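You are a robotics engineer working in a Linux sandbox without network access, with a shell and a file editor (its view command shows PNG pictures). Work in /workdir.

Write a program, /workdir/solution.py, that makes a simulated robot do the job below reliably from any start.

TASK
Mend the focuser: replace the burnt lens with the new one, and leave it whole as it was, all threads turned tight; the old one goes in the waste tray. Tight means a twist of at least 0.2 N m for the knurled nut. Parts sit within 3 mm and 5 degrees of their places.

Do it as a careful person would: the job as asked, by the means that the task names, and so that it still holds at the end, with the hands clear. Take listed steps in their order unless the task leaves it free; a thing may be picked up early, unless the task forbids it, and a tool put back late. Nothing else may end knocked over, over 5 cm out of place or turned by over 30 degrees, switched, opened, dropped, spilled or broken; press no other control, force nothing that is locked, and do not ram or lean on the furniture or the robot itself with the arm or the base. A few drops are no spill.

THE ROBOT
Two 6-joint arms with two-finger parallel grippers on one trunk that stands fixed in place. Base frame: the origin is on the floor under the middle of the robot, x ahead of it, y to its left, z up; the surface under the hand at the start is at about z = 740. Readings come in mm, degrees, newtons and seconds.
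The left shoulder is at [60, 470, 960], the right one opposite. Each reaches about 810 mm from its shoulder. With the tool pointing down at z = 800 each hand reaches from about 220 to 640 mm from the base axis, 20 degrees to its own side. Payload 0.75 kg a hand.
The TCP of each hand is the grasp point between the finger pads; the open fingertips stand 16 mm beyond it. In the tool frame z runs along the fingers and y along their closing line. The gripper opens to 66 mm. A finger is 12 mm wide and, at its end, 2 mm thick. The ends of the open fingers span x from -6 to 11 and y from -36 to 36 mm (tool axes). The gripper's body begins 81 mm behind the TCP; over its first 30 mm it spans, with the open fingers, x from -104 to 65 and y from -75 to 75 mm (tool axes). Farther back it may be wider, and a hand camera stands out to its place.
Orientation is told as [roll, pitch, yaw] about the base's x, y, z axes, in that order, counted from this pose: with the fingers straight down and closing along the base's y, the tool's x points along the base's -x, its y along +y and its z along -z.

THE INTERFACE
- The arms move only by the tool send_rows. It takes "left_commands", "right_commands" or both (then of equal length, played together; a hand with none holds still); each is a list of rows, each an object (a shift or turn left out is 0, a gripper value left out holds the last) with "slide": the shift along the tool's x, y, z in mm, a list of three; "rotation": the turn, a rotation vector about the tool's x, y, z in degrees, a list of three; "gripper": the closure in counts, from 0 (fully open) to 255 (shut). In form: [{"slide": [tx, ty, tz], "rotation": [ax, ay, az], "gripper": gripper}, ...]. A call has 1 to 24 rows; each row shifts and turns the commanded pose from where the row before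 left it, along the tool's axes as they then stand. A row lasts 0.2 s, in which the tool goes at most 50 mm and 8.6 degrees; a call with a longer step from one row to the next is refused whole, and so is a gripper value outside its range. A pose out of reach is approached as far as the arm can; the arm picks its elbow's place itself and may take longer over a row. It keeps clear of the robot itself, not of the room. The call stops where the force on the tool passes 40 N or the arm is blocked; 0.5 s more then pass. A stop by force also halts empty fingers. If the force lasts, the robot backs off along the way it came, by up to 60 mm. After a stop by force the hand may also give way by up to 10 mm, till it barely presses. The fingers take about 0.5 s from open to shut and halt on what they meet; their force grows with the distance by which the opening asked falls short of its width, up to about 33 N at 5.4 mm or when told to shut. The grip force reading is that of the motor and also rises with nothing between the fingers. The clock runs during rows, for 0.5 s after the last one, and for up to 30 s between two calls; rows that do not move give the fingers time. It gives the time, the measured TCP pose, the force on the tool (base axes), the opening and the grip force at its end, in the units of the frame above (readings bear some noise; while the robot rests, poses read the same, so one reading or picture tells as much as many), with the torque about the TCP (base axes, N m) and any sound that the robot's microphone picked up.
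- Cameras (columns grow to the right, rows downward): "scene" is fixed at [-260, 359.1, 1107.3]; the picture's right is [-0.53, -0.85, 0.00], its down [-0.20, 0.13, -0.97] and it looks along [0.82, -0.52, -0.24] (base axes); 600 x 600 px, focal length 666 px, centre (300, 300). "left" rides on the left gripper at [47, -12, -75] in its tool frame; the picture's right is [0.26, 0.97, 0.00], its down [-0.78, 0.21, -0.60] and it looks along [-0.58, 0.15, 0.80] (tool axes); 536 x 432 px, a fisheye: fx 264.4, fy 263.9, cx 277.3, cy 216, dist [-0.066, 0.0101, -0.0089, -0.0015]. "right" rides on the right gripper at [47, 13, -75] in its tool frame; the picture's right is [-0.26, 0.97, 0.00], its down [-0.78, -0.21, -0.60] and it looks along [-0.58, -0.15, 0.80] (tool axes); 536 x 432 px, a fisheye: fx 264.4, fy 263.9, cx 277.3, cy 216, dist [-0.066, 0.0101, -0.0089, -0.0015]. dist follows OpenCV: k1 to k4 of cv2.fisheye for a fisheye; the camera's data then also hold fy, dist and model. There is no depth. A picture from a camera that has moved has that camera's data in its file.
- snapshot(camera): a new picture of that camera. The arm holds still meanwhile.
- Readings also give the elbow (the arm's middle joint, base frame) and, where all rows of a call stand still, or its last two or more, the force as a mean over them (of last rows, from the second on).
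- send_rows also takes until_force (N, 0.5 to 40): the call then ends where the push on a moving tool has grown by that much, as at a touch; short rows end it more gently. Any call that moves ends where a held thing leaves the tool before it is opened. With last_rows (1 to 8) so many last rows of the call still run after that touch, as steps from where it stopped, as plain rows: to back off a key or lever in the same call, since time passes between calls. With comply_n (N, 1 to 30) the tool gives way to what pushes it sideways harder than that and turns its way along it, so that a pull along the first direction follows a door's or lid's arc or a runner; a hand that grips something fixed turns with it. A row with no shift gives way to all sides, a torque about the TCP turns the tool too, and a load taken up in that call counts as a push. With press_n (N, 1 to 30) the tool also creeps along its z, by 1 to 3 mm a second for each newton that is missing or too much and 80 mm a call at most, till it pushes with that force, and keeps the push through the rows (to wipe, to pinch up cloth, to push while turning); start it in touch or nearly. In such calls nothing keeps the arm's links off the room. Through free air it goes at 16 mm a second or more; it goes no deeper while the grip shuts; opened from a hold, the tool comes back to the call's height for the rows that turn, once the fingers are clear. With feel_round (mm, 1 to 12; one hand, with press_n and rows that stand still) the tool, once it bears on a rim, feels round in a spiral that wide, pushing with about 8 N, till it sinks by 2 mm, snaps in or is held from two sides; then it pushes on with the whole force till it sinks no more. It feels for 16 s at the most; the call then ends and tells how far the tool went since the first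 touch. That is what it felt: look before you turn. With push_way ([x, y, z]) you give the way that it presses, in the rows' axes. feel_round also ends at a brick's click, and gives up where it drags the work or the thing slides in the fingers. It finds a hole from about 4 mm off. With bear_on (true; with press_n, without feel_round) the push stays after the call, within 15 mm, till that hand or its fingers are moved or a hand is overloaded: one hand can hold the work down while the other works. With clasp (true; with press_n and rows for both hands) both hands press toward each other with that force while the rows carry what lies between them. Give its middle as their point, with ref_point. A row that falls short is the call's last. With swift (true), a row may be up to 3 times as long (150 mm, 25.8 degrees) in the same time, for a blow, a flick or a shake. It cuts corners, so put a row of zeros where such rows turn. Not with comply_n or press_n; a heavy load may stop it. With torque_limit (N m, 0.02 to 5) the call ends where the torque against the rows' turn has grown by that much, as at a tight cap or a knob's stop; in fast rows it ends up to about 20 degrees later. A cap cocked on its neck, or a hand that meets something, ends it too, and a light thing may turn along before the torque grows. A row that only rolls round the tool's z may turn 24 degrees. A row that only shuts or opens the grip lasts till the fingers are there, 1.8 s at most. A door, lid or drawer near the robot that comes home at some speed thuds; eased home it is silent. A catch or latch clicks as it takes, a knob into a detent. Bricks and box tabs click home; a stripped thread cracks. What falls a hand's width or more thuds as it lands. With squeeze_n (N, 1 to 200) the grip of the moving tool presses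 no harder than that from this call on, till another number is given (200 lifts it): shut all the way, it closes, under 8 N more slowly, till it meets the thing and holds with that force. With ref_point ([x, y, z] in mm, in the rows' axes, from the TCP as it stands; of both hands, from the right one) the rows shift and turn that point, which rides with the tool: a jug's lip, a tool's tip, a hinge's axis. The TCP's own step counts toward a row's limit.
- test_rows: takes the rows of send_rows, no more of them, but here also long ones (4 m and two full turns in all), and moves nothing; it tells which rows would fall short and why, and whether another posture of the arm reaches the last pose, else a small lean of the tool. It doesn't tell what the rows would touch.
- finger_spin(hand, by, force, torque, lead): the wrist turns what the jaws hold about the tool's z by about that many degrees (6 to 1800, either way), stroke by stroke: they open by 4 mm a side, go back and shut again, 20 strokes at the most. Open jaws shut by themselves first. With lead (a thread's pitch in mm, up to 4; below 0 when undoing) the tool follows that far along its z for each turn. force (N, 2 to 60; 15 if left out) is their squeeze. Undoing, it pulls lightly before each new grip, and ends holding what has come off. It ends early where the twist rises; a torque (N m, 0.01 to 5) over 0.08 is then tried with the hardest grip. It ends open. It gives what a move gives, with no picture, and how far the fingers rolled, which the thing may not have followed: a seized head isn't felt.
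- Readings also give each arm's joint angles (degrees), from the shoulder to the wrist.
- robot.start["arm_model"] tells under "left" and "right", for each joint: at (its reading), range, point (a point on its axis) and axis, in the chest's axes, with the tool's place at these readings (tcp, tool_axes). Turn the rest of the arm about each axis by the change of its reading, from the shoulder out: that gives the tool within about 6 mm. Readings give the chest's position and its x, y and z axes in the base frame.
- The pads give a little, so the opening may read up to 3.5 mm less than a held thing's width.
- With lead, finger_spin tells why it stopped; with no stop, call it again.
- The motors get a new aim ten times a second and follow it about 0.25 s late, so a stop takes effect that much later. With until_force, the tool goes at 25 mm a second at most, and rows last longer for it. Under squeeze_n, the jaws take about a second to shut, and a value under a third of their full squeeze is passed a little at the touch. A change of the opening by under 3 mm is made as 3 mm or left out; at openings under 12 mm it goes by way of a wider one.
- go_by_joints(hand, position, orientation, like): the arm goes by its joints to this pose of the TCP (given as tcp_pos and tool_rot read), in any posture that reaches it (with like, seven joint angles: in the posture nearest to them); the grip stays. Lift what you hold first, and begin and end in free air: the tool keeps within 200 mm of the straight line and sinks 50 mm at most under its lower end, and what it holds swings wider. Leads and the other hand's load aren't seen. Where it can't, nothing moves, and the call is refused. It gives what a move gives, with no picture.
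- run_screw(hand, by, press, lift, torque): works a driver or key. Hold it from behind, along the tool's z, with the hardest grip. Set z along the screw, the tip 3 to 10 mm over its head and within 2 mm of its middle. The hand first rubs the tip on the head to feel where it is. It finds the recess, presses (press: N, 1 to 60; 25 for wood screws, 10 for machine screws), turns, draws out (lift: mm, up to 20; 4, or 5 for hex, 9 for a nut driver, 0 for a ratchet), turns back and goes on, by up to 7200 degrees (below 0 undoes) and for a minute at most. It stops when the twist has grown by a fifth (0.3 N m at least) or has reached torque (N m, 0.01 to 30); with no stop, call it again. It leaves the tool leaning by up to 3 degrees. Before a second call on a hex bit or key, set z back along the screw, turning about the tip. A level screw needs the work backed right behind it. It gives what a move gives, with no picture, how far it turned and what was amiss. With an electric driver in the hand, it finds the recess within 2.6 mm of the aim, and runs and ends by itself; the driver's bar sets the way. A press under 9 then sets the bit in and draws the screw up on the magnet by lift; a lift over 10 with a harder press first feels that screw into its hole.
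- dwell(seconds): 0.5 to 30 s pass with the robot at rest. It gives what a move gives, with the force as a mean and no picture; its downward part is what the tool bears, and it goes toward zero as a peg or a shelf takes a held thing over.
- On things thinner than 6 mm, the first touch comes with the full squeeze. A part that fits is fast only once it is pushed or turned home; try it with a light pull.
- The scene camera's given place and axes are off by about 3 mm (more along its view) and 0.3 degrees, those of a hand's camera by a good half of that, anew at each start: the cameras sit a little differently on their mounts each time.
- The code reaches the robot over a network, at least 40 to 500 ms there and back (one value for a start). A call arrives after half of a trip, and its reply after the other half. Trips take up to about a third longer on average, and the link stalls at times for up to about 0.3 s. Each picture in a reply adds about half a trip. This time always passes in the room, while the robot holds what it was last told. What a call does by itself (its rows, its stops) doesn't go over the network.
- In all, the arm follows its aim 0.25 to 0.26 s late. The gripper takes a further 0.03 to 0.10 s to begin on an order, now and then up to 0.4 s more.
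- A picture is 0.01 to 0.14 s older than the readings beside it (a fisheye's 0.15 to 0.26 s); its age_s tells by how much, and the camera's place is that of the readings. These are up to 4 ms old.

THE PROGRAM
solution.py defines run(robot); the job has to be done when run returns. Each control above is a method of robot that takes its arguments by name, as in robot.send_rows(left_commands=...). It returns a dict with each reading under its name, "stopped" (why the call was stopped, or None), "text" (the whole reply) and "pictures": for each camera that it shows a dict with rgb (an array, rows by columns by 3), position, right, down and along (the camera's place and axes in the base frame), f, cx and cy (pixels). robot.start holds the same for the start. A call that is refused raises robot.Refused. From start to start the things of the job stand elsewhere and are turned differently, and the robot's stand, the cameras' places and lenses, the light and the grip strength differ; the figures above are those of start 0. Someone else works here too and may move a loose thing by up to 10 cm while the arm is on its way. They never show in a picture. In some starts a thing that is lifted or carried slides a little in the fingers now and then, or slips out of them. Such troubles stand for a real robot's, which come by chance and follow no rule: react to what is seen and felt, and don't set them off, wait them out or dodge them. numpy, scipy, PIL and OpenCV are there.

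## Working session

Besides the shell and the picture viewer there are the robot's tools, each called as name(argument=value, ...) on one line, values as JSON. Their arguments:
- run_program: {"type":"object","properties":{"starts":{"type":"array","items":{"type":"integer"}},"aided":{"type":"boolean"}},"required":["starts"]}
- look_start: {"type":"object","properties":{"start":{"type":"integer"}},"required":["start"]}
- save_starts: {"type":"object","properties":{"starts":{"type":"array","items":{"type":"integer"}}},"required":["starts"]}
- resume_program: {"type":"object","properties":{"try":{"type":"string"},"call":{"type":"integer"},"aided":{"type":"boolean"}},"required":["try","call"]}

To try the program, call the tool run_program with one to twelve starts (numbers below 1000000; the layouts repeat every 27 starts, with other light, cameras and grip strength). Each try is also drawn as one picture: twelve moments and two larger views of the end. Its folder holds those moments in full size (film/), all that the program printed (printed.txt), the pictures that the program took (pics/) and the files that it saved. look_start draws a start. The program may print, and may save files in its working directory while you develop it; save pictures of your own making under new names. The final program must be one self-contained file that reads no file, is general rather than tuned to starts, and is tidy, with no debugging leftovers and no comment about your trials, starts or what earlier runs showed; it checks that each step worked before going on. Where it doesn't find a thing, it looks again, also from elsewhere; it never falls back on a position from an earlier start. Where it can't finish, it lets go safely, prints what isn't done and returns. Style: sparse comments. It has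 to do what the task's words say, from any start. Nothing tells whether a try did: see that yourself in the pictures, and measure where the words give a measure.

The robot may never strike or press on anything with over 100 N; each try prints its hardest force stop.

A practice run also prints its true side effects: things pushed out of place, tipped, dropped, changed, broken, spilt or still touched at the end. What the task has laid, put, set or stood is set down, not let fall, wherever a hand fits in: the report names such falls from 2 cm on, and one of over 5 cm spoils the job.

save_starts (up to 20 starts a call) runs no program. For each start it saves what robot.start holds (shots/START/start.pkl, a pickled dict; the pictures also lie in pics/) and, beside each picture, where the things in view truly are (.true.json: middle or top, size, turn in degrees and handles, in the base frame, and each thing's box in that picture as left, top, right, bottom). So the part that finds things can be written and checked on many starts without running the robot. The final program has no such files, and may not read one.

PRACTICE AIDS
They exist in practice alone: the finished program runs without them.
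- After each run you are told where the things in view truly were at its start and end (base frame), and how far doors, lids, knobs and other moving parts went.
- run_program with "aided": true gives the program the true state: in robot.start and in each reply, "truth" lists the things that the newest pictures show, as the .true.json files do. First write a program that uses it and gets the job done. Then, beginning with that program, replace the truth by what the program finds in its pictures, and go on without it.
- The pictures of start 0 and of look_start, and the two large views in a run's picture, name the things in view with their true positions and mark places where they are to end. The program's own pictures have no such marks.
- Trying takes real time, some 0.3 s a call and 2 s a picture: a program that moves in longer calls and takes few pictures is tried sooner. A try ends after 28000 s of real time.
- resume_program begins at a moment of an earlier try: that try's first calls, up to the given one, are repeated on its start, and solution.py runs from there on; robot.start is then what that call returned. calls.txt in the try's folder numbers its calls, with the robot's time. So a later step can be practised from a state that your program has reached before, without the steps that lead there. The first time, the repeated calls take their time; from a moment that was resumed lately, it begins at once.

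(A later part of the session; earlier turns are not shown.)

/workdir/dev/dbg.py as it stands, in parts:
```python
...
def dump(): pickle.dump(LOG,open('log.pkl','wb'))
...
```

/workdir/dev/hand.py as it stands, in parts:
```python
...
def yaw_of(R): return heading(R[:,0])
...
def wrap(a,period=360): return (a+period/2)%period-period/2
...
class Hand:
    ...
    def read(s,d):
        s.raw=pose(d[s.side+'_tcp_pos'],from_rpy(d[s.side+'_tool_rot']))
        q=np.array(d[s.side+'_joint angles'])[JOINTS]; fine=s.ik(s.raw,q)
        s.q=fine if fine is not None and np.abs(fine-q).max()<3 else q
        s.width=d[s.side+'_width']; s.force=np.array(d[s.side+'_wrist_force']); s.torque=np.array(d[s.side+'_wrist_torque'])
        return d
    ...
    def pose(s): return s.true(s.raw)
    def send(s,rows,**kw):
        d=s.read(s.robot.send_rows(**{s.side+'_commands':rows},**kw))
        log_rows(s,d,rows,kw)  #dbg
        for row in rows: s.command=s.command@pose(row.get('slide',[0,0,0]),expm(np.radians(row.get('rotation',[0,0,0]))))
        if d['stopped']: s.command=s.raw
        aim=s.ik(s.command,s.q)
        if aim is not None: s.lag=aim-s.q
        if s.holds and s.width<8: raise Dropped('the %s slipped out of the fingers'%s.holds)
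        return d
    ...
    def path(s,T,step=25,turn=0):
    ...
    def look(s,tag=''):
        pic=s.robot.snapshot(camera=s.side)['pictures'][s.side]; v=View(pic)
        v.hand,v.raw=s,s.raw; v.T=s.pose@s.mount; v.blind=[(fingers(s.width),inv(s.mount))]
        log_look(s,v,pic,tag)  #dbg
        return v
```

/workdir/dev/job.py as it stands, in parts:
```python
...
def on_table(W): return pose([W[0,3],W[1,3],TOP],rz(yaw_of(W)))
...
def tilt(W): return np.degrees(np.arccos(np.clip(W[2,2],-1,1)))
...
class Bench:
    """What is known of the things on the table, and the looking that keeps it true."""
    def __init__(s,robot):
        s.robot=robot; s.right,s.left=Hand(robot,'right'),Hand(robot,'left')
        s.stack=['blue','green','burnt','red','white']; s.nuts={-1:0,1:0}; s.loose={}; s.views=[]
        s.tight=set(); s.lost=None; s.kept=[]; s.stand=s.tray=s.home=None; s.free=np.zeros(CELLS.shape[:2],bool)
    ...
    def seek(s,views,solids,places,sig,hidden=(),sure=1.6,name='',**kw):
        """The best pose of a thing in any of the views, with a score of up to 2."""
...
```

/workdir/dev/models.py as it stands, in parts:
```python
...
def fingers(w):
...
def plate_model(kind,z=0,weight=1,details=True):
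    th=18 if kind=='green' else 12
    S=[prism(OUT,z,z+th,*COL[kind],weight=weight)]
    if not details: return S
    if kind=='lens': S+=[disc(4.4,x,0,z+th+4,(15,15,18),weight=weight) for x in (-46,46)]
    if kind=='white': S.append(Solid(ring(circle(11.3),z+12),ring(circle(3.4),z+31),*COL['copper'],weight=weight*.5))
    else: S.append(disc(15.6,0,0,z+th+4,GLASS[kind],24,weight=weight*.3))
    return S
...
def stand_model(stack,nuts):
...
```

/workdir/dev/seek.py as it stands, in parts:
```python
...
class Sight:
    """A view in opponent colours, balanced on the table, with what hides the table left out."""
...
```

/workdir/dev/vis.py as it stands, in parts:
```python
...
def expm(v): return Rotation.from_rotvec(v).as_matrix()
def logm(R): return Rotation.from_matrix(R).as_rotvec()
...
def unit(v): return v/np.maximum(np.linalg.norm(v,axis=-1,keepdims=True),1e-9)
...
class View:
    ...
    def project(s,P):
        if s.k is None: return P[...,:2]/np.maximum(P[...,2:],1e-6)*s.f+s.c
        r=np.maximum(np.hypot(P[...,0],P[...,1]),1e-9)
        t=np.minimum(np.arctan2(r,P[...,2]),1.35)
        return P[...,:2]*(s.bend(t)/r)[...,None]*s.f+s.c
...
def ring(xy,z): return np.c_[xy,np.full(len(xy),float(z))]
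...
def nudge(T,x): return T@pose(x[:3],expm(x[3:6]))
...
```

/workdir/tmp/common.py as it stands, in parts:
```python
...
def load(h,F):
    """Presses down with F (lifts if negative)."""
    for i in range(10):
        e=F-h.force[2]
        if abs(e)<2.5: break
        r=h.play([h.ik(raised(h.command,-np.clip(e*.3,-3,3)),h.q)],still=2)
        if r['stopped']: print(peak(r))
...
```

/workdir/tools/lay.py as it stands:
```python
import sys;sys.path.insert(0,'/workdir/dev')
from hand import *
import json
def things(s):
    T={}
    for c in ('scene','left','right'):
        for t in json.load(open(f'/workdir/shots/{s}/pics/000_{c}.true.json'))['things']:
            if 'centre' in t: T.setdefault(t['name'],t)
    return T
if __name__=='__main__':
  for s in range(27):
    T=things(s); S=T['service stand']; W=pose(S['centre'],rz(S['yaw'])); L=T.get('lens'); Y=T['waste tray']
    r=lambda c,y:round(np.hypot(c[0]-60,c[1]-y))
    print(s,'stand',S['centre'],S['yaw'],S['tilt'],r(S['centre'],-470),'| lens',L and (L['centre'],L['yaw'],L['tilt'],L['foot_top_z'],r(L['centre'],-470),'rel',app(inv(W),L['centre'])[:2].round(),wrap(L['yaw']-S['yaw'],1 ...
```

```bash
mkdir -p /workdir/tools && cd /workdir && cat > tools/build.py <<'EOF'
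"""Joins dev/*.py into one self-contained solution.py, without the debugging hooks."""
import ast,re,io,sys,tokenize
WIDTH=118
PARTS=[('vis','Geometry and edge fitting'),('models','Shapes of the things'),('hand','Arm control'),('seek','Finding things in pictures'),('job','The job')]
HEAD='''"""Mends the focuser: swaps the burnt lens for the new one and puts the old one in the waste tray."""
from collections import namedtuple
from itertools import product

import cv2
import numpy as np
from scipy.optimize import least_squares
from scipy.spatial.transform import Rotation
'''
class Strip(ast.NodeTransformer):
    def __init__(s): s.method=False
    def visit_Import(s,n): return None
    def visit_ImportFrom(s,n): return None
    def visit_Expr(s,n):
        if isinstance(n.value,ast.Call) and getattr(n.value.func,'id','') in ('note','log_rows','log_look','log_fit'): return None
        return s.generic_visit(n)
    def visit_Call(s,n):
        if getattr(n.func,'id',getattr(n.func,'attr','')) in ('locate','seek'): n.keywords=[k for k in n.keywords if k.arg!='name']
        return s.generic_visit(n)
    def visit_FunctionDef(s,n):
        if n.name=='draw': return None
        drop={'locate':'name','seek':'name','look':'tag'}.get(n.name)
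        if drop and n.args.args[-1].arg==drop: n.args.args.pop(); n.args.defaults.pop()
        top=not s.method and bool(n.args.args) and n.args.args[0].arg=='s'
        if top: s.method=True; n.args.args[0].arg='self'
        s.generic_visit(n)
        if top: s.method=False
        return n
    def visit_Name(s,n):
        if s.method and n.id=='s': n.id='self'
        return n
def tokens(text): return [t for t in tokenize.generate_tokens(io.StringIO(text).readline) if t.string.strip()]
def breaks(text):
    """Places where a line may break: (column, depth, cost, column of the enclosing bracket)."""
    out=[]; stack=[]; T=tokens(text)
    for a,b in zip(T,T[1:]):
        if a.type==tokenize.OP and a.string in '([{': stack.append(a.end[1])
        elif a.type==tokenize.OP and a.string in ')]}': stack.pop()
        spaced=b.start[1]>a.end[1]
        cost={'for':0,'if':.5,'else':.5,'or':1,'and':1.2}.get(b.string) if b.type==tokenize.NAME else None
        if cost is None and a.string==',' and a.type==tokenize.OP: cost=1
        if cost is None and spaced and b.type==tokenize.OP and b.string in ('+','-','&','|','>','<') and a.string not in (',','=','(','[','return'): cost=2.5
        if cost is None and spaced and b.type==tokenize.OP and b.string in ('*','/','@') and a.string not in (',','=','(','['): cost=4
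        if cost is not None: out.append((b.start[1],len(stack),cost,stack[-1] if stack else 0))
    return out
def layout(text,pad):
    B=[b for b in breaks(text) if b[1]>0]; n=len(text); hang=pad+(8 if text.endswith(':') else 4)
    best={0:(0,[],{})}
    for col,depth,cost,opener in B+[(n,0,0,0)]:
        options=[]
        for start,(c,lines,shift) in best.items():
            indent=shift.get('next',pad); piece=text[start:col].rstrip()
            if indent+len(piece)>WIDTH: continue
            where={k:v for k,v in shift.items() if k!='next'}; where.update({k:indent+k-start for k in range(start+1,col+1)})
            nxt=where.get(opener,hang); nxt=nxt if nxt<pad+48 else hang
            if text.endswith(':') and nxt==pad+4: nxt+=4
            where['next']=nxt
            options.append((c+10+depth*3+cost+((WIDTH-indent-len(piece))/WIDTH)**2*(col<n),lines+[' '*indent+piece],where))
        if options: best[col]=min(options,key=lambda o:o[0])
    return best.get(n,(1e9,None))[:2]
def fold(line):
    text=line.strip(); pad=len(line)-len(text)
    if len(line)<=WIDTH: return [line]
    if text.startswith('"""'):
        import textwrap
        return textwrap.wrap(text,WIDTH,initial_indent=' '*pad,subsequent_indent=' '*pad)
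    ways=[layout(text,pad)]
    m=re.match(r'((?:el)?if |while |for .*? in )(.*)(:)$',text) or re.match(r'(return |[\w\., \[\]]+ [-+|&*]?= )(.*)()$',text)
    if m:
        c,lines=layout('%s(%s)%s'%m.groups(),pad); ways.append((c+1,lines))
    lines=min(ways,key=lambda w:w[0])[1]
    if lines is None: print('too long:',text); return [line]
    return lines
def bare(line):
    """Drops the brackets that unparse puts round a tuple on the right of = or after return."""
    m=re.match(r'(\s*(?:return |yield |[\w\., \[\]]+ = ))\((.*)\)$',line)
    if m and len(line)<=WIDTH:
        try:
            if isinstance(ast.parse(m[2],mode='eval').body,ast.Tuple) and not m[2].endswith(',') and m[2]: line=m[1]+m[2]
        except SyntaxError: pass
    m=re.match(r'(\s*)\(([\w\., \[\]]+)\)( = .*)$',line)
    if m: line=''.join(m.groups())
    return re.sub(r'\bfor \(([\w, ]+)\) in',r'for \1 in',line)
out=[HEAD]; want=[]
for part,label in PARTS:
    src=[l for l in open('/workdir/dev/%s.py'%part).read().split('\n') if not l.rstrip().endswith('#dbg')]
    src=[re.sub(r'^(\s*)# (.*)$',lambda m:'%sCOMMENT(%r)'%m.groups(),l) for l in src]
    body=Strip().visit(ast.parse('\n'.join(src))).body; out.append('\n# %s\n'%label); was=False
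    for node in body:
        big=isinstance(node,(ast.FunctionDef,ast.ClassDef))
        if node is not body[0] and (big or was): out.append('\n')
        was=big; text=ast.unparse(node); want.append(text)
        for line in text.split('\n'):
            m=re.match(r'(\s*)COMMENT\((.*)\)$',line)
            out+=['%s# %s'%(m[1],ast.literal_eval(m[2]))] if m else fold(bare(line))
    out.append('')
text='\n'.join(out).rstrip()+'\n'
text=re.sub(r'(class .*:\n(?:    """.*"""\n)?)\n(    def )',lambda m:m[1]+('\n' if '"""' in m[1] else '')+m[2],text)
plain=lambda t:[ast.dump(n) for n in ast.parse(re.sub(r'\s+',' ',t) if 0 else t).body]
squash=lambda L:[re.sub(r'(\\n| )+',' ',x) for x in L]
assert squash(plain(text)[7:])==squash(plain('\n'.join(l for t in want for l in t.split('\n') if 'COMMENT(' not in l)))
tree=ast.parse(text); used={n.id for n in ast.walk(tree) if isinstance(n,ast.Name) and isinstance(n.ctx,ast.Load)}|{n.attr for n in ast.walk(tree) if isinstance(n,ast.Attribute) and isinstance(n.ctx,ast.Load)}
made={n.name for n in ast.walk(tree) if isinstance(n,(ast.FunctionDef,ast.ClassDef))}|{n.id for n in ast.walk(tree) if isinstance(n,ast.Name) and isinstance(n.ctx,ast.Store)}
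stored={n.attr for n in ast.walk(tree) if isinstance(n,ast.Attribute) and isinstance(n.ctx,ast.Store)}
args={n.arg for n in ast.walk(tree) if isinstance(n,ast.arg)}|{n.name for n in ast.walk(tree) if isinstance(n,ast.ExceptHandler)}
import builtins,symtable
print('unused:',sorted((made|stored)-used-{'_','run','__init__'}))
env={}; exec(compile(text,'solution','exec'),env)
def check(t):
    for x in t.get_symbols():
        if x.is_global() and x.is_referenced() and x.get_name() not in env and not hasattr(builtins,x.get_name()): print('UNDEFINED',x.get_name(),'in',t.get_name())
        if t.get_type()=='function' and x.is_local() and not x.is_referenced() and x.get_name() not in ('_','self','.0') and not any(x.get_name() in [y.get_name() for y in c.get_symbols()] for c in t.get_children()) and not t.get_children(): print('  unread',x.get_name(),'in',t.get_name())
    for c in t.get_children(): check(c)
check(symtable.symtable(text,'solution','exec'))
open(sys.argv[1] if len(sys.argv)>1 else '/workdir/solution.py','w').write(text); print(text.count('\n'),'lines')
EOF
cat > tools/wrap.sh <<'EOF'
#!/bin/bash
cat > /workdir/solution.py <<'E'
import sys;sys.path[:0]=['/workdir/dev','/workdir/tmp']
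import job
def run(robot):
    try: job.run(robot)
    finally: job.dump()
E
EOF
chmod +x tools/wrap.sh; python3 --version; python3 tools/build.py tmp/built.py && sed -n 1,60p tmp/built.py && grep -n "def calibrate" -A48 tmp/built.py
```

```text
Python 3.13.15
unused: ['stroke']
  unread gap in edge_points
  unread eye in edge_points
  unread side in hull_points
  unread w in hull_points
  unread W in tray_blocks
  unread h in choose
  unread W in choose
  unread skip in choose
  unread kw in choose
  unread M in residual
  unread W in residual
  unread W in lambda
  unread W in lambda
  unread ok in slide_stand
  unread blocks in way_is_clear
  unread body in way_is_clear
  unread turn in way_is_clear
  unread score in take_nut
  unread stroke in undo_nut
  unread stroke in do_nut
  unread turned in do_nut
1858 lines
"""Mends the focuser: swaps the burnt lens for the new one and puts the old one in the waste tray."""
from collections import namedtuple
from itertools import product

import cv2
import numpy as np
from scipy.optimize import least_squares
from scipy.spatial.transform import Rotation


# Geometry and edge fitting

def expm(v):
    return Rotation.from_rotvec(v).as_matrix()


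def logm(R):
    return Rotation.from_matrix(R).as_rotvec()


def pose(p=(0, 0, 0), R=None):
    T = np.eye(4)
    T[:3, 3] = p
    if R is not None:
        T[:3, :3] = R
    return T


def inv(T):
    return pose(-T[:3, :3].T @ T[:3, 3], T[:3, :3].T)


def app(T, P):
    return np.asarray(P, float) @ T[:3, :3].T + T[:3, 3]


def rz(a):
    return expm([0, 0, np.radians(a)])


def unit(v):
    return v / np.maximum(np.linalg.norm(v, axis=-1, keepdims=True), 1e-09)


def ortho(R):
    u, _, v = np.linalg.svd(R)
    return u @ v


class View:
    def __init__(self, pic):
        self.rgb = pic['rgb']
        self.h, self.w = self.rgb.shape[:2]
        self.f = np.array([pic['f'], pic.get('fy', pic['f'])])
        self.c = np.array([pic['cx'], pic['cy']]) - 0.5
        self.k = np.array(pic['dist']) if 'dist' in pic else None
        self.T = pose(pic['position'], ortho(np.array([pic['right'], pic['down'], pic['along']]).T))
        self.img = cv2.GaussianBlur(self.rgb.astype(np.float32), (0, 0), 0.7)

    def bend(self, t):
1169:    def calibrate(self):
1170-        """Views of the stand from several sides tell how the right hand truly lies against its readings."""
1171-        h = self.right
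1172-        S = self.stand_solids()
1173-        seen = []
1174-        h.grip(66)
1175-
1176-        def model(x):
1177-            pivot = pose([0, 0, TIP])
1178-            M = pivot @ pose(R=expm([x[3], x[4], 0])) @ inv(pivot) @ h.mount
1179-            return ([pose(raw[:3, 3] + [0, 0, x[5]], expm(x[:3]) @ raw[:3, :3]) @ M @ T for raw, T in seen], M,
1180-                    pose(x[6:9], expm([x[9], x[10], 0]) @ rz(x[11])))
1181-
1182-        def residual(x, firm):
1183-            Ws, M, W = model(x)
1184-            D = [pose([0, 0, -60]) @ inv(W) @ V @ pose([0, 0, 60]) for V in Ws]
1185-            return np.concatenate([np.r_[d[:3, 3] / 0.7, logm(d[:3, :3]) / 0.003] for d in D] + [x[3:5] / 0.005,
1186-                x[:3] / 0.05, x[5:6] / 3, firm * np.r_[x[8] - TOP, x[9:11] * 300]])
1187-        for attempt in range(3):
1188-            seen.clear()
1189-            for turn, back, z in ((0, 20, 260), (-115, 40, 185), (0, 60, 175), (115, 40, 185)):
1190-                v = self.overlook(h, self.stand, z + 15 * attempt, turn * (1 - 0.1 * attempt), back)
1191-                self.views.append(v)
1192-                if not turn:
1193-                    self.check_mount(h, v)
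1194-                W, score = locate(v, S, self.stand, [30, 30, 30, 0.2, 0.2, 0.2], 40, top=2)
1195-                if score < 0.7:
1196-                    W, score = locate(v, S, W, [30, 30, 30, 0.2, 0.2, 0.2], 16)
1197-                if score > 0.55:
1198-                    seen.append((h.raw, inv(v.T) @ W))
1199-                    self.stand = W
1200-            if len(seen) < 3:
1201-                self.find_stand()
1202-                continue
1203-            for firm in (0, 10):
1204-                r = least_squares(residual, np.r_[np.zeros(6), self.stand[:3, 3], 0, 0, yaw_of(self.stand)],
1205-                                  x_scale=[0.01] * 5 + [1] * 4 + [0.01, 0.01, 1], args=(firm,))
1206-                x = r.x
1207-                if np.hypot(*x[9:11]) > 0.025:
1208-                    break
1209-            if r.cost < 100:
1210-                h.dR, h.dp = expm(x[:3]), np.array([0, 0, x[5]])
1211-                _, h.mount, self.stand = model(x)
1212-                h.aligned = True
1213-                return
1214-        raise Trouble('the views of the stand do not agree')
1215-
1216-    def align(self, h):
1217-        """Corrects the left hand's readings by a view of the stand."""
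```

```bash
cd /workdir; python3 tools/build.py >/dev/null; grep -c . solution.py; grep -nE "dbg|note\(|truth|/workdir" solution.py
```

```text
1585
```

run_program(starts=[110])

```text
start 110: the program ran to its end; ended at 1354 s after 829 calls; force stops 0; side effects: none; picture: runs/046_start110/film.png
truly, at the start (base frame, mm): service stand middle [457.0, -66.0, 797.0], turned -54.0 degrees; collimator middle [457.0, -66.0, 766.0], turned -54.0 degrees; spacer block middle [457.0, -66.0, 785.0], turned -54.0 degrees; lens middle [644.0, -437.0, 748.0], turned -85.0 degrees; cover glass middle [457.0, -66.0, 820.0], turned -54.0 degrees; nozzle plate middle [457.0, -66.0, 843.0], turned -54.0 degrees; knurled nut middle [430.0, -29.0, 847.0], turned -54.0 degrees; knurled nut middle [484.0, -103.0, 847.0], turned -54.0 degrees; burnt lens middle [457.0, -66.0, 804.0], turned -54.0 degrees; waste tray top [560.0, 180.0, 744.0], turned -90.0 degrees; cylinder barrel middle [295.0, 240.0, 765.0], turned -81.0 degrees; waste tray middle [560.0, 180.0, 755.0], turned -90.0 degrees
truly, at the end (base frame, mm): service stand middle [457.0, -69.0, 797.0], turned -54.0 degrees; collimator middle [457.0, -68.0, 766.0], turned -55.0 degrees; spacer block middle [457.0, -69.0, 785.0], turned -55.0 degrees; lens middle [457.0, -69.0, 804.0], turned 125.0 degrees; cover glass middle [457.0, -68.0, 820.0], turned -54.0 degrees; nozzle plate middle [457.0, -69.0, 843.0], turned -55.0 degrees; knurled nut middle [431.0, -31.0, 847.0], turned -45.0 degrees; knurled nut middle [484.0, -106.0, 847.0], turned -52.0 degrees; burnt lens middle [561.0, 167.0, 752.0], turned 87.0 degrees; waste tray top [560.0, 180.0, 744.0], turned -90.0 degrees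; cylinder barrel middle [295.0, 240.0, 765.0], turned -81.0 degrees
The focuser is mended.
```

```bash
cd /workdir; ls runs | tr '\n' ' '; echo; cat tools/det.py; cat tools/fits.py; du -sh runs; df -h /workdir | tail -1
```

```text
002_start1 004_start4 005_start20 005_start4 006_start4 006_start7 007_start7 008_start7 009_start7 010_start7 011_start7 012_start7 013_start7 014_start0 014_start1 014_start15 014_start17 014_start21 014_start25 015_start0 015_start1 015_start15 015_start21 015_start25 015_start9 016_start0 016_start1 016_start15 016_start17 016_start21 017_start0 018_start0 018_start15 018_start17 018_start21 019_start16 019_start25 019_start5 020_start16 020_start25 021_start23 021_start4 022_start0 022_start17 022_start21 022_start25 022_start5 022_start9 023_start0 023_start17 023_start21 023_start25 024_start16 024_start25 024_start5 025_start0 025_start21 026_start0 026_start21 027_start0 027_start16 027_start21 027_start25 027_start5 028_start0 028_start15 028_start21 028_start25 028_start5 029_start27 029_start28 029_start29 029_start30 029_start31 029_start32 029_start33 029_start34 029_start35 030_start36 030_start37 030_start38 030_start40 030_start42 030_start43 030_start44 030_start45 030_start48 030_start51 030_start52 030_start53 031_start58 031_start62 031_start65 031_start80 032_start58 032_start80 033_start104 033_start105 033_start107 033_start85 033_start91 033_start94 034_start16 034_start21 034_start25 034_start9 035_start0 035_start16 035_start21 035_start25 036_start0 036_start21 036_start25 037_start15 037_start16 037_start17 037_start21 037_start25 037_start5 037_start9 038_start0 038_start16 039_start0 039_start16 040_start0 040_start16 040_start17 040_start21 040_start25 040_start5 041_start0 041_start16 041_start17 042_start16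 042_start17 042_start5 043_start16 043_start17 043_start21 043_start25 043_start5 044_start15 044_start16 044_start17 044_start21 044_start25 044_start5 045_start1 045_start15 045_start16 045_start17 045_start3 045_start9 046_start110 
import sys;sys.path[:0]=['/workdir/dev','/workdir/tools']
from seek import *
import seek,glob
from lay import things
seek.note=lambda *a,**k:0
def views(r):
    L=pickle.load(open(r+'/log.pkl','rb')); out=[]
    for l in L:
        if l[0]=='look':
            v=View(l[3]); m=l[4]; v.T=m['raw']@m['mount']; v.blind=[(fingers(m['width']),inv(m['mount']))]; out.append(v)
    return out
if __name__=='__main__':
  what=sys.argv[1]
  for r in sorted(glob.glob('runs/029*')+glob.glob('runs/030*'))[int(sys.argv[2]):int(sys.argv[3])]:
    n=int(r.split('start')[1]); T=things(n%27); t0=time.time(); out=[]
    S,name,core,step,idx={'stand':(stand_model(['blue','green','burnt','red','white'],{-1:0,1:0}),'service stand',60,8,(0,3,5,6)),'lens':(plate_model('lens'),'lens',14,5,(3,4,5,6)),'tray':(tray_model(),'waste tray',15,10,(0,1,2))}[what]
    V=views(r)
    for i in idx:
        v=V[i]; si=Sight(v); res=[]
        for like,W in si.search(S,area(240,740,-520,420,step),core=core,count=2):
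            W2,sc=locate(v,S,W,[15,15,15,.1,.1,.15] if what!='lens' else [10,10,3,.03,.03,.15],8)
            l2,sh=si.likeness(S,W2); res.append('%s%.2f/%.2f/%.2f'%('*' if np.linalg.norm(W2[:2,3]-T[name]['centre'][:2])<50 and abs(wrap(yaw_of(W2)-T[name]['yaw'],180))<10 else ' ',like,l2[0],sc))
        out.append(' '.join(res))
    print(n%27,' | '.join(out),round(time.time()-t0))
import sys;sys.path.insert(0,'/workdir/dev')
from hand import *
# usage: fits.py run cols scale n n n...   (a-b ranges allowed)
L=pickle.load(open('runs/%s/log.pkl'%sys.argv[1],'rb')); cols=int(sys.argv[2]); sc=float(sys.argv[3])
ns=[]; crop=None; raw=False
for a in sys.argv[4:]:
    if a=='raw': raw=True
    elif ',' in a: crop=[int(x) for x in a.split(',')]
    else: ns+=list(range(int(a.split('-')[0]),int(a.split('-')[-1])+1))
looks={l[4]['n']:l for l in L if l[0]=='look'}; ims=[]
for n in ns:
    if n not in looks: continue
    fs=[l for l in L if l[0]=='fit' and l[1]==n]
    im=draw(View(looks[n][3]),[] if raw else [f[5] for f in fs],sc,crop).copy()
    cv2.putText(im,'%d %s '%(n,looks[n][2])+' '.join('%s %.2f'%(f[2],f[4]) for f in fs[:4]),(4,14),0,.5,(0,0,255),1); ims.append(im)
while len(ims)%cols: ims.append(ims[0]*0)
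cv2.imwrite('tmp/a.png',np.vstack([np.hstack(ims[i:i+cols]) for i in range(0,len(ims),cols)]))
3.3G	runs
/dev/vda        252G  4.8G   77G   6% /
```

```bash
cd /workdir; cat > tools/wset.py <<'EOF'
import sys;sys.path[:0]=['/workdir/dev','/workdir/tools','/workdir/tmp']
from job import *
import seek,job,glob
seek.note=job.note=lambda *a,**k:0
class H: pass
def load_views(r,first=4):
    L=pickle.load(open('/workdir/runs/%s/log.pkl'%r,'rb')); out=[]
    for l in L:
        if l[0]=='look' and l[1]=='right':
            v=View(l[3]); m=l[4]; v.T=pose(m['raw'][:3,3]+m['dp'],m['dR']@m['raw'][:3,:3])@m['mount']; v.blind=[(fingers(m['width']),inv(m['mount']))]; v.n=m['n']; v.truth=m['truth']
            f=[x for x in L if x[0]=='fit' and x[1]==v.n and x[2]=='stand']
            if f: v.stand,v.score=f[-1][3],f[-1][4]; out.append(v)
    return out[:first]
RUNS={0:'041_start0',1:'045_start1',3:'045_start3',5:'044_start5',9:'045_start9',15:'045_start15',16:'045_start16',17:'045_start17',21:'044_start21',25:'044_start25'}
if __name__=='__main__':
    ims=[]
    for n,r in RUNS.items():
        for v in [load_views(r)[k] for k in (0,2)]:
            c=v.project(app(inv(v.T)@v.stand,[0,0,20])).astype(int); im=np.pad(v.rgb,((150,150),(150,150),(0,0)))[c[1]+20:c[1]+280,c[0]+20:c[0]+280,::-1].copy()
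            im=cv2.resize(im,None,fx=1.4,fy=1.4,interpolation=cv2.INTER_CUBIC); cv2.putText(im,str(n),(4,20),0,.7,(0,0,255),2); ims.append(im)
    cv2.imwrite('/workdir/tmp/a.png',np.vstack([np.hstack(ims[i:i+4]) for i in range(0,20,4)]))
EOF
python3 tools/wset.py
```

```text
(no output)
```

View /workdir/tmp/a.png

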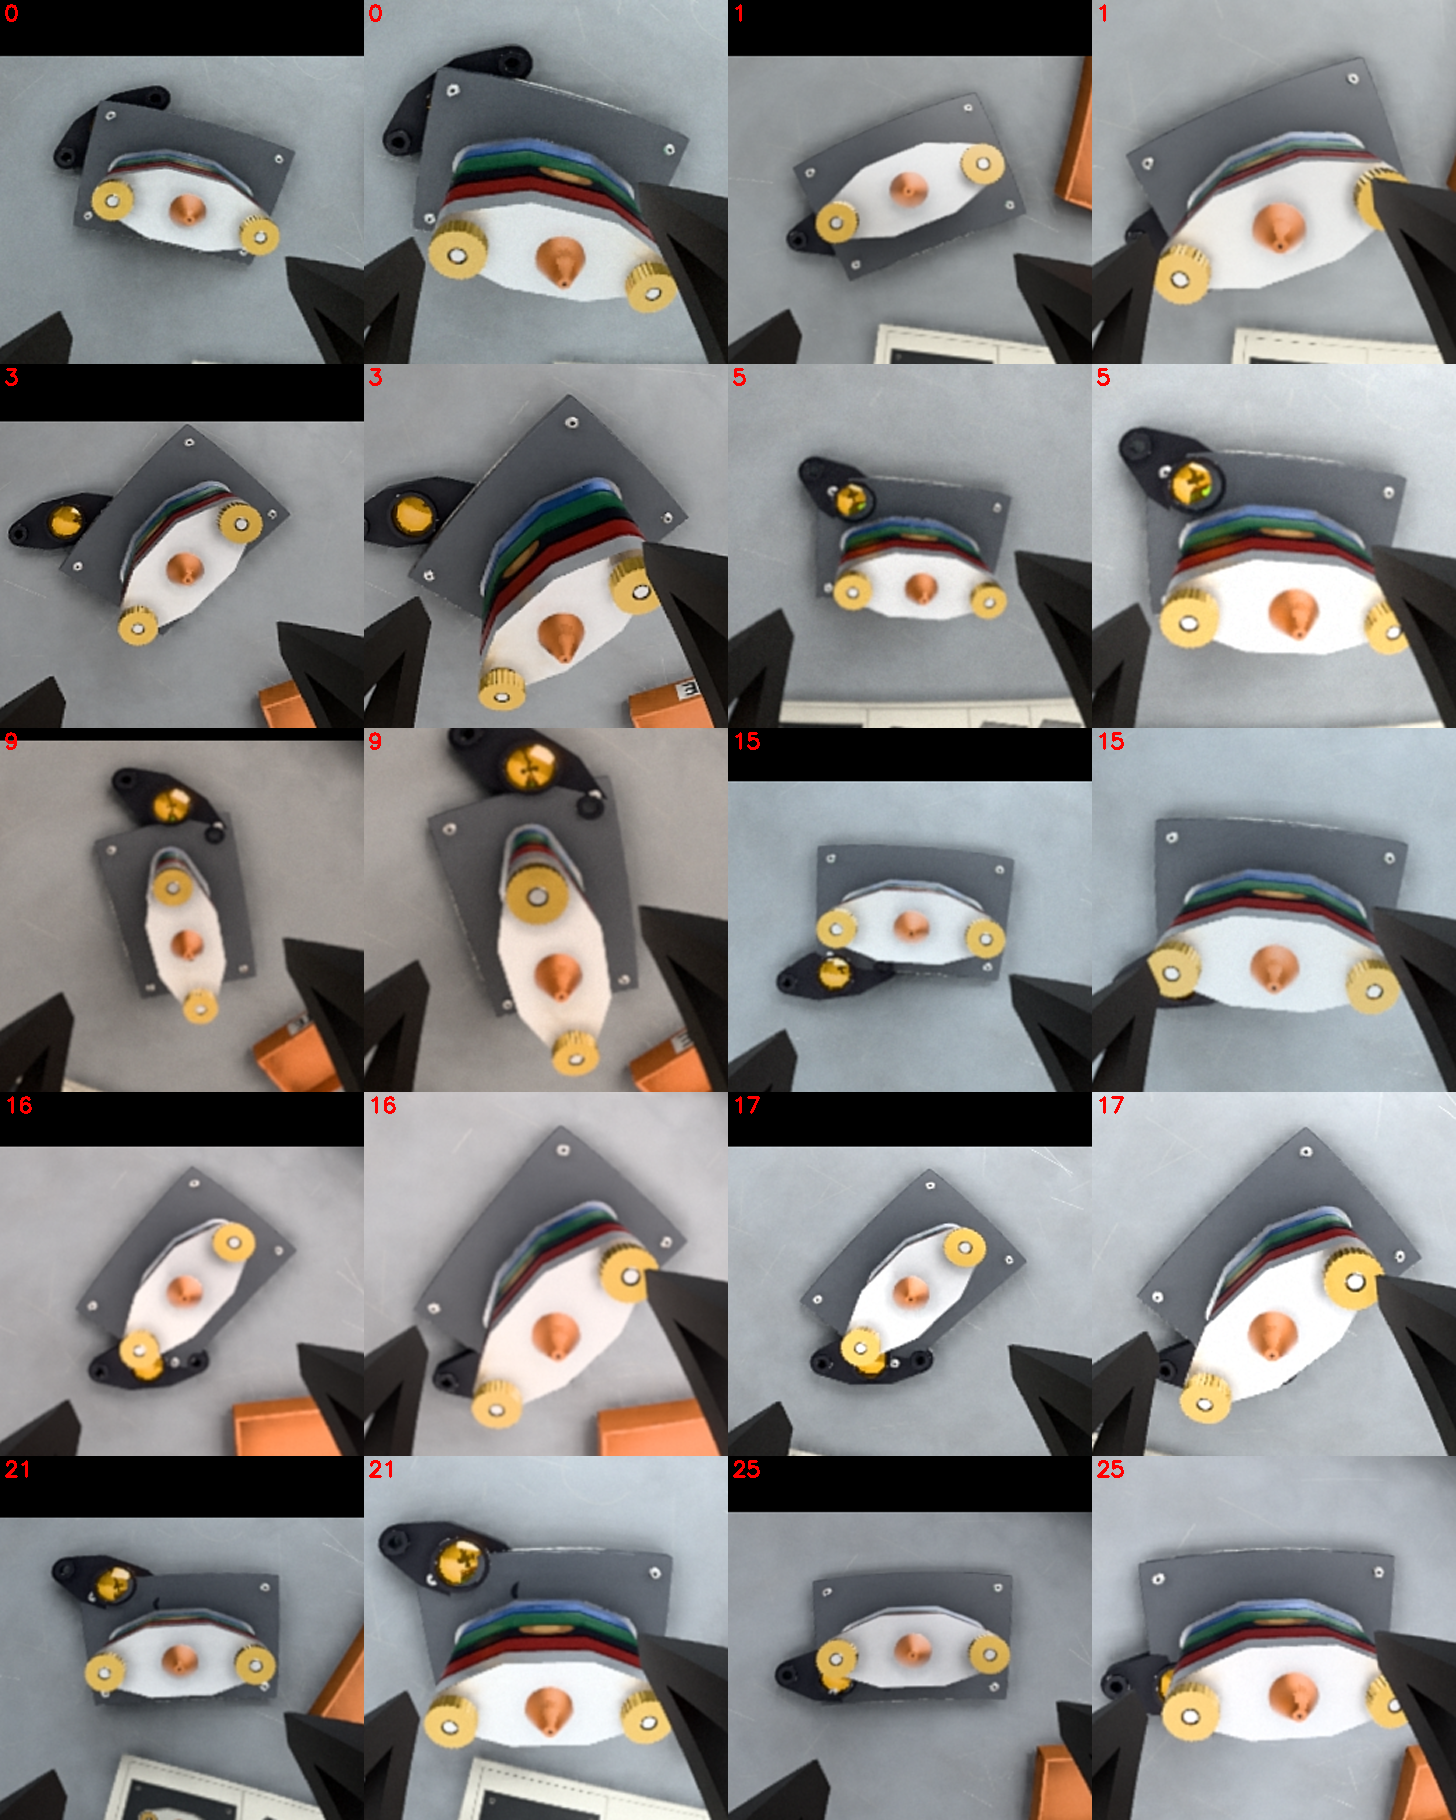

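```bash
cd /workdir; cat > tmp/t.py <<'EOF'
import sys;sys.path[:0]=['/workdir/tools']
from wset import *
from lay import things
def trace(views,stand,hidden):
    g=np.arange(-220,221,2.); F=on_table(stand); P=app(F,np.stack(np.meshgrid(g,g,[10.]),-1)[:,:,0])
    I=np.array([Sight(v,hidden).at(P) for v in views]); seen=I[...,3]>.9
    lens=(I[...,0]<105)&(np.abs(I[...,1])<30)|(I[...,2]>60)&(I[...,1]<.8*I[...,2])
    votes=(np.where(lens,1.,-1.)*seen).sum(0)/np.maximum(seen.sum(0),1)
    near=(np.abs(g)[None]<150)&(np.abs(g)[:,None]<125); best=0,None
    for turn in range(0,180,3):
        mask=cv2.fillPoly(np.zeros((63,63),np.uint8),[np.round((OUT@rz(turn)[:2,:2].T/2+31)*16).astype(np.int32)],1,shift=4)
        score=cv2.filter2D(votes,-1,mask.astype(float))*near*4; i,j=np.unravel_index(score.argmax(),score.shape)
        if score[i,j]>best[0]: best=score[i,j],F@pose([g[j],g[i],0],rz(turn))
    return best+(votes,)
S=stand_model(['blue','green','burnt','red','white'],{-1:0,1:0}); ims=[]
for n,r in RUNS.items():
    V=load_views(r); T=things(n); t0=time.time()
    St=V[0].stand
    L=pickle.load(open('/workdir/runs/%s/log.pkl'%r,'rb')); m=[l[4] for l in L if l[0]=='look' and l[1]=='right'][4]
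    St=pose(m['raw'][:3,3]*0,m['dR'])@pose(R=St[:3,:3]); St[:3,3]=np.r_[T['service stand']['centre'][:2],T['service stand']['centre'][2]]-57*St[:3,2]
    for v in V: v.T=St@inv(v.stand)@v.T
    sc,W,votes=trace(V,St,[(S,St)])
    print(n,round(sc),W[:2,3].round(),round(wrap(yaw_of(W),180)),'err',(W[:2,3]-T['lens']['centre'][:2]).round(1),round(wrap(yaw_of(W)-T['lens']['yaw'],180)),'tilt',round(tilt(St),1),round(time.time()-t0,1))
    im=cv2.cvtColor((votes*127+127).astype(np.uint8),cv2.COLOR_GRAY2BGR)
    cv2.polylines(im,[(app(inv(on_table(St))@W,ring(OUT,0))[:,:2]/2+110).round().astype(np.int32)],True,(0,0,255)); ims.append(im)
cv2.imwrite('tmp/a.png',cv2.resize(np.vstack([np.hstack(ims[:5]),np.hstack(ims[5:])]),None,fx=1.3,fy=1.3))
EOF
python3 tmp/t.py
```

```text
0 1681 [ 491. -331.] -42 err [-0.5 -0.9] 1 tilt 5.5 0.3
1 948 [ 591. -302.] -73 err [6.4 0.4] -5 tilt 8.0 0.2
3 2877 [ 516. -224.] -58 err [ 0.8 12.3] 1 tilt 2.3 0.2
5 784 [ 521. -191.] 61 err [ 2.3 -5.8] -5 tilt 3.0 0.2
9 2610 [ 385. -102.] 84 err [2.1 0.4] 0 tilt 0.1 0.2
15 2933 [ 572. -349.] -82 err [5.6 1.4] -7 tilt 0.1 0.3
16 2428 [525. -96.] -60 err [ 2.7 -1.4] -2 tilt 0.0 0.2
17 1921 [ 611. -192.] -69 err [ 4.4 -1.5] -1 tilt 0.1 0.2
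21 1614 [ 492. -305.] 79 err [-2.9 -7.5] 3 tilt 3.4 0.2
25 1303 [ 470. -169.] -70 err [-0.2 -6.4] 4 tilt 1.8 0.2
```

View /workdir/tmp/a.png

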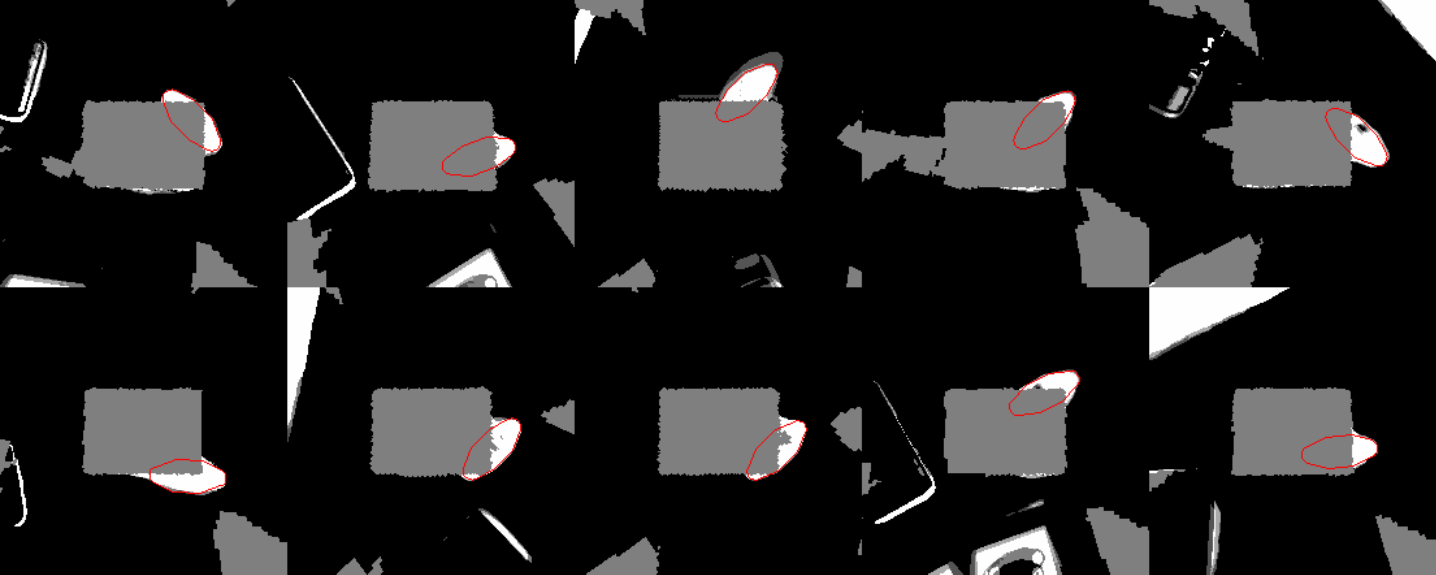

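```bash
cd /workdir; cat >> tmp/t.py <<'EOF'
EOF
python3 - <<'EOF'
import re
t=open('/workdir/tmp/t.py').read()
head=t[:t.index("S=stand_model")]
body='''
def locate_in_all(views,solids,W,others,sig=(8,8,8,.2,.2,.2)):
    """Fits a thing in several views at once."""
    firm=np.diag(1/np.square(sig))
    for reach in (9,7,5,4,3,2.5,2.5):
        H,b,scores=firm.copy(),np.zeros(6),[]
        for v in views:
            C=inv(v.T); T,score,e=fit(v,solids,C@W,[(S,C@P) for S,P in others],v.blind,(C@W,np.array(sig)/2),(reach,))
            if e is None: continue
            D=inv(C@W)@T; I=np.linalg.inv(e['cov']); H+=I-4*firm; b+=I@np.r_[D[:3,3],logm(D[:3,:3])]; scores.append((score,e['w'].sum()))
        if not scores: return W,0
        W=nudge(W,np.linalg.solve(H,b))
    score,weight=np.array(scores).T
    return W,score@weight/weight.sum()
S=stand_model(['blue','green','burnt','red','white'],{-1:0,1:0}); ims=[]
for n,r in RUNS.items():
    V=load_views(r); T=things(n); t0=time.time()
    L=pickle.load(open('/workdir/runs/%s/log.pkl'%r,'rb')); m=[l[4] for l in L if l[0]=='look' and l[1]=='right'][4]
    St=pose(m['raw'][:3,3]*0,m['dR'])@pose(R=V[1].stand[:3,:3]); St[:3,3]=np.array(T['service stand']['centre'])-57*St[:3,2]
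    for v in V: v.T=St@inv(v.stand)@v.T
    sc,W0,votes=trace(V,St,[(S,St)]); M=plate_model('lens')
    for lean in (0,1):
        W=W0
        if lean:
            d=unit((St[:3,3]-W[:3,3])*[1,1,0]); W=pose(W[:3,3]+[0,0,7],expm(np.cross(d,[0,0,1])*.2)@W[:3,:3])
        W,score=locate_in_all(V,M,W,[(S,St)]); c=app(W,[0,0,8]); P=app(W,np.vstack([so.P for so in M]))
        Q=app(inv(St)@W,M[0].P); inside=(np.abs(Q[:,:2])<[83,58]).all(1)
        print(n,[round(v.score,2) for v in V],round(score,2),'err',(c-T['lens']['centre']).round(1),round(wrap(yaw_of(W)-T['lens']['yaw'],180)),'tilt',round(tilt(W)),T['lens']['tilt'],'low',round(P[:,2].min()-740,1),'in base z',Q[inside,2].min().round(),Q[inside,2].max().round(),round(time.time()-t0,1))
'''
open('/workdir/tmp/t.py','w').write(head+body)
EOF
python3 tmp/t.py
```

```text
0 [0.83, 0.76, 0.92, 0.84] 0.95 err [-1.   0.5 -0.6] -1 tilt 5 10 low 1.0 in base z -13.0 0.0 0.5
0 [0.83, 0.76, 0.92, 0.84] 0.96 err [-1.   0.5 -0.6] -1 tilt 5 10 low 1.0 in base z -13.0 0.0 0.6
1 [0.9, 0.85, 0.85, 0.84] 0.95 err [ 2.9 -3.1 -8.9] 1 tilt 10 0 low -13.2 in base z -26.0 -12.0 0.4
1 [0.9, 0.85, 0.85, 0.84] 0.97 err [ 1.5 -2.8 -5.4] 2 tilt 8 0 low -8.9 in base z -22.0 -7.0 0.5
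3 [0.46, 0.76, 0.85, 0.83] 0.65 err [ 1.  -0.1 -0.3] 0 tilt 2 0 low -1.2 in base z -17.0 -2.0 0.4
3 [0.46, 0.76, 0.85, 0.83] 0.66 err [ 1.  -0.1 -0.4] 0 tilt 2 0 low -1.2 in base z -17.0 -2.0 0.6
5 [0.86, 0.85, 0.89, 0.75] 0.75 err [ 0.1  0.2 -0.5] 0 tilt 9 8 low 0.5 in base z -4.0 16.0 0.4
5 [0.86, 0.85, 0.89, 0.75] 0.44 err [ 0.6 -0.8  8.9] -1 tilt 9 8 low 8.2 in base z 6.0 33.0 0.6
9 [0.76, 0.77, 0.81, 0.73] 0.53 err [1.  1.3 1.8] -1 tilt 3 5 low 3.3 in base z 3.0 17.0 0.4
9 [0.76, 0.77, 0.81, 0.73] 0.53 err [0.9 1.3 1.7] -1 tilt 3 5 low 3.0 in base z 3.0 16.0 0.6
15 [0.88, 0.77, 0.9, 0.8] 0.83 err [ 0.4 -0.4 -3.5] -1 tilt 5 6 low -3.4 in base z -3.0 10.0 0.4
15 [0.88, 0.77, 0.9, 0.8] 0.57 err [ 1.5 -2.1 -0.2] 2 tilt 12 6 low -4.2 in base z 7.0 22.0 0.6
16 [0.86, 0.86, 0.92, 0.7] 0.88 err [-0.   0.4 -0.3] 1 tilt 2 3 low -0.0 in base z 0.0 13.0 0.4
16 [0.86, 0.86, 0.92, 0.7] 0.83 err [-0.1  0.4 -0.2] 1 tilt 2 3 low 0.1 in base z 0.0 13.0 0.6
17 [0.88, 0.86, 0.9, 0.84] 0.89 err [ 1.2 -2.4 -1.7] -1 tilt 5 5 low -1.8 in base z -2.0 11.0 0.6
17 [0.88, 0.86, 0.9, 0.84] 0.63 err [ 2.6 -3.7 -1.2] 0 tilt 5 5 low -3.1 in base z 1.0 17.0 0.7
21 [0.79, 0.73, 0.84, 0.7] 0.69 err [-1.5 -0.1  0.1] -1 tilt 8 6 low -0.4 in base z -5.0 17.0 0.4
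21 [0.79, 0.73, 0.84, 0.7] 0.63 err [-2.1 -2.   1. ] 0 tilt 5 6 low 4.6 in base z -0.0 17.0 0.5
25 [0.85, 0.82, 0.89, 0.8] 0.69 err [-0.9 -1.4  1. ] 0 tilt 5 6 low 2.3 in base z -1.0 15.0 0.4
25 [0.85, 0.82, 0.89, 0.8] 0.69 err [-1.7 -1.3  3.1] 1 tilt 4 6 low 6.2 in base z 3.0 17.0 0.5
```

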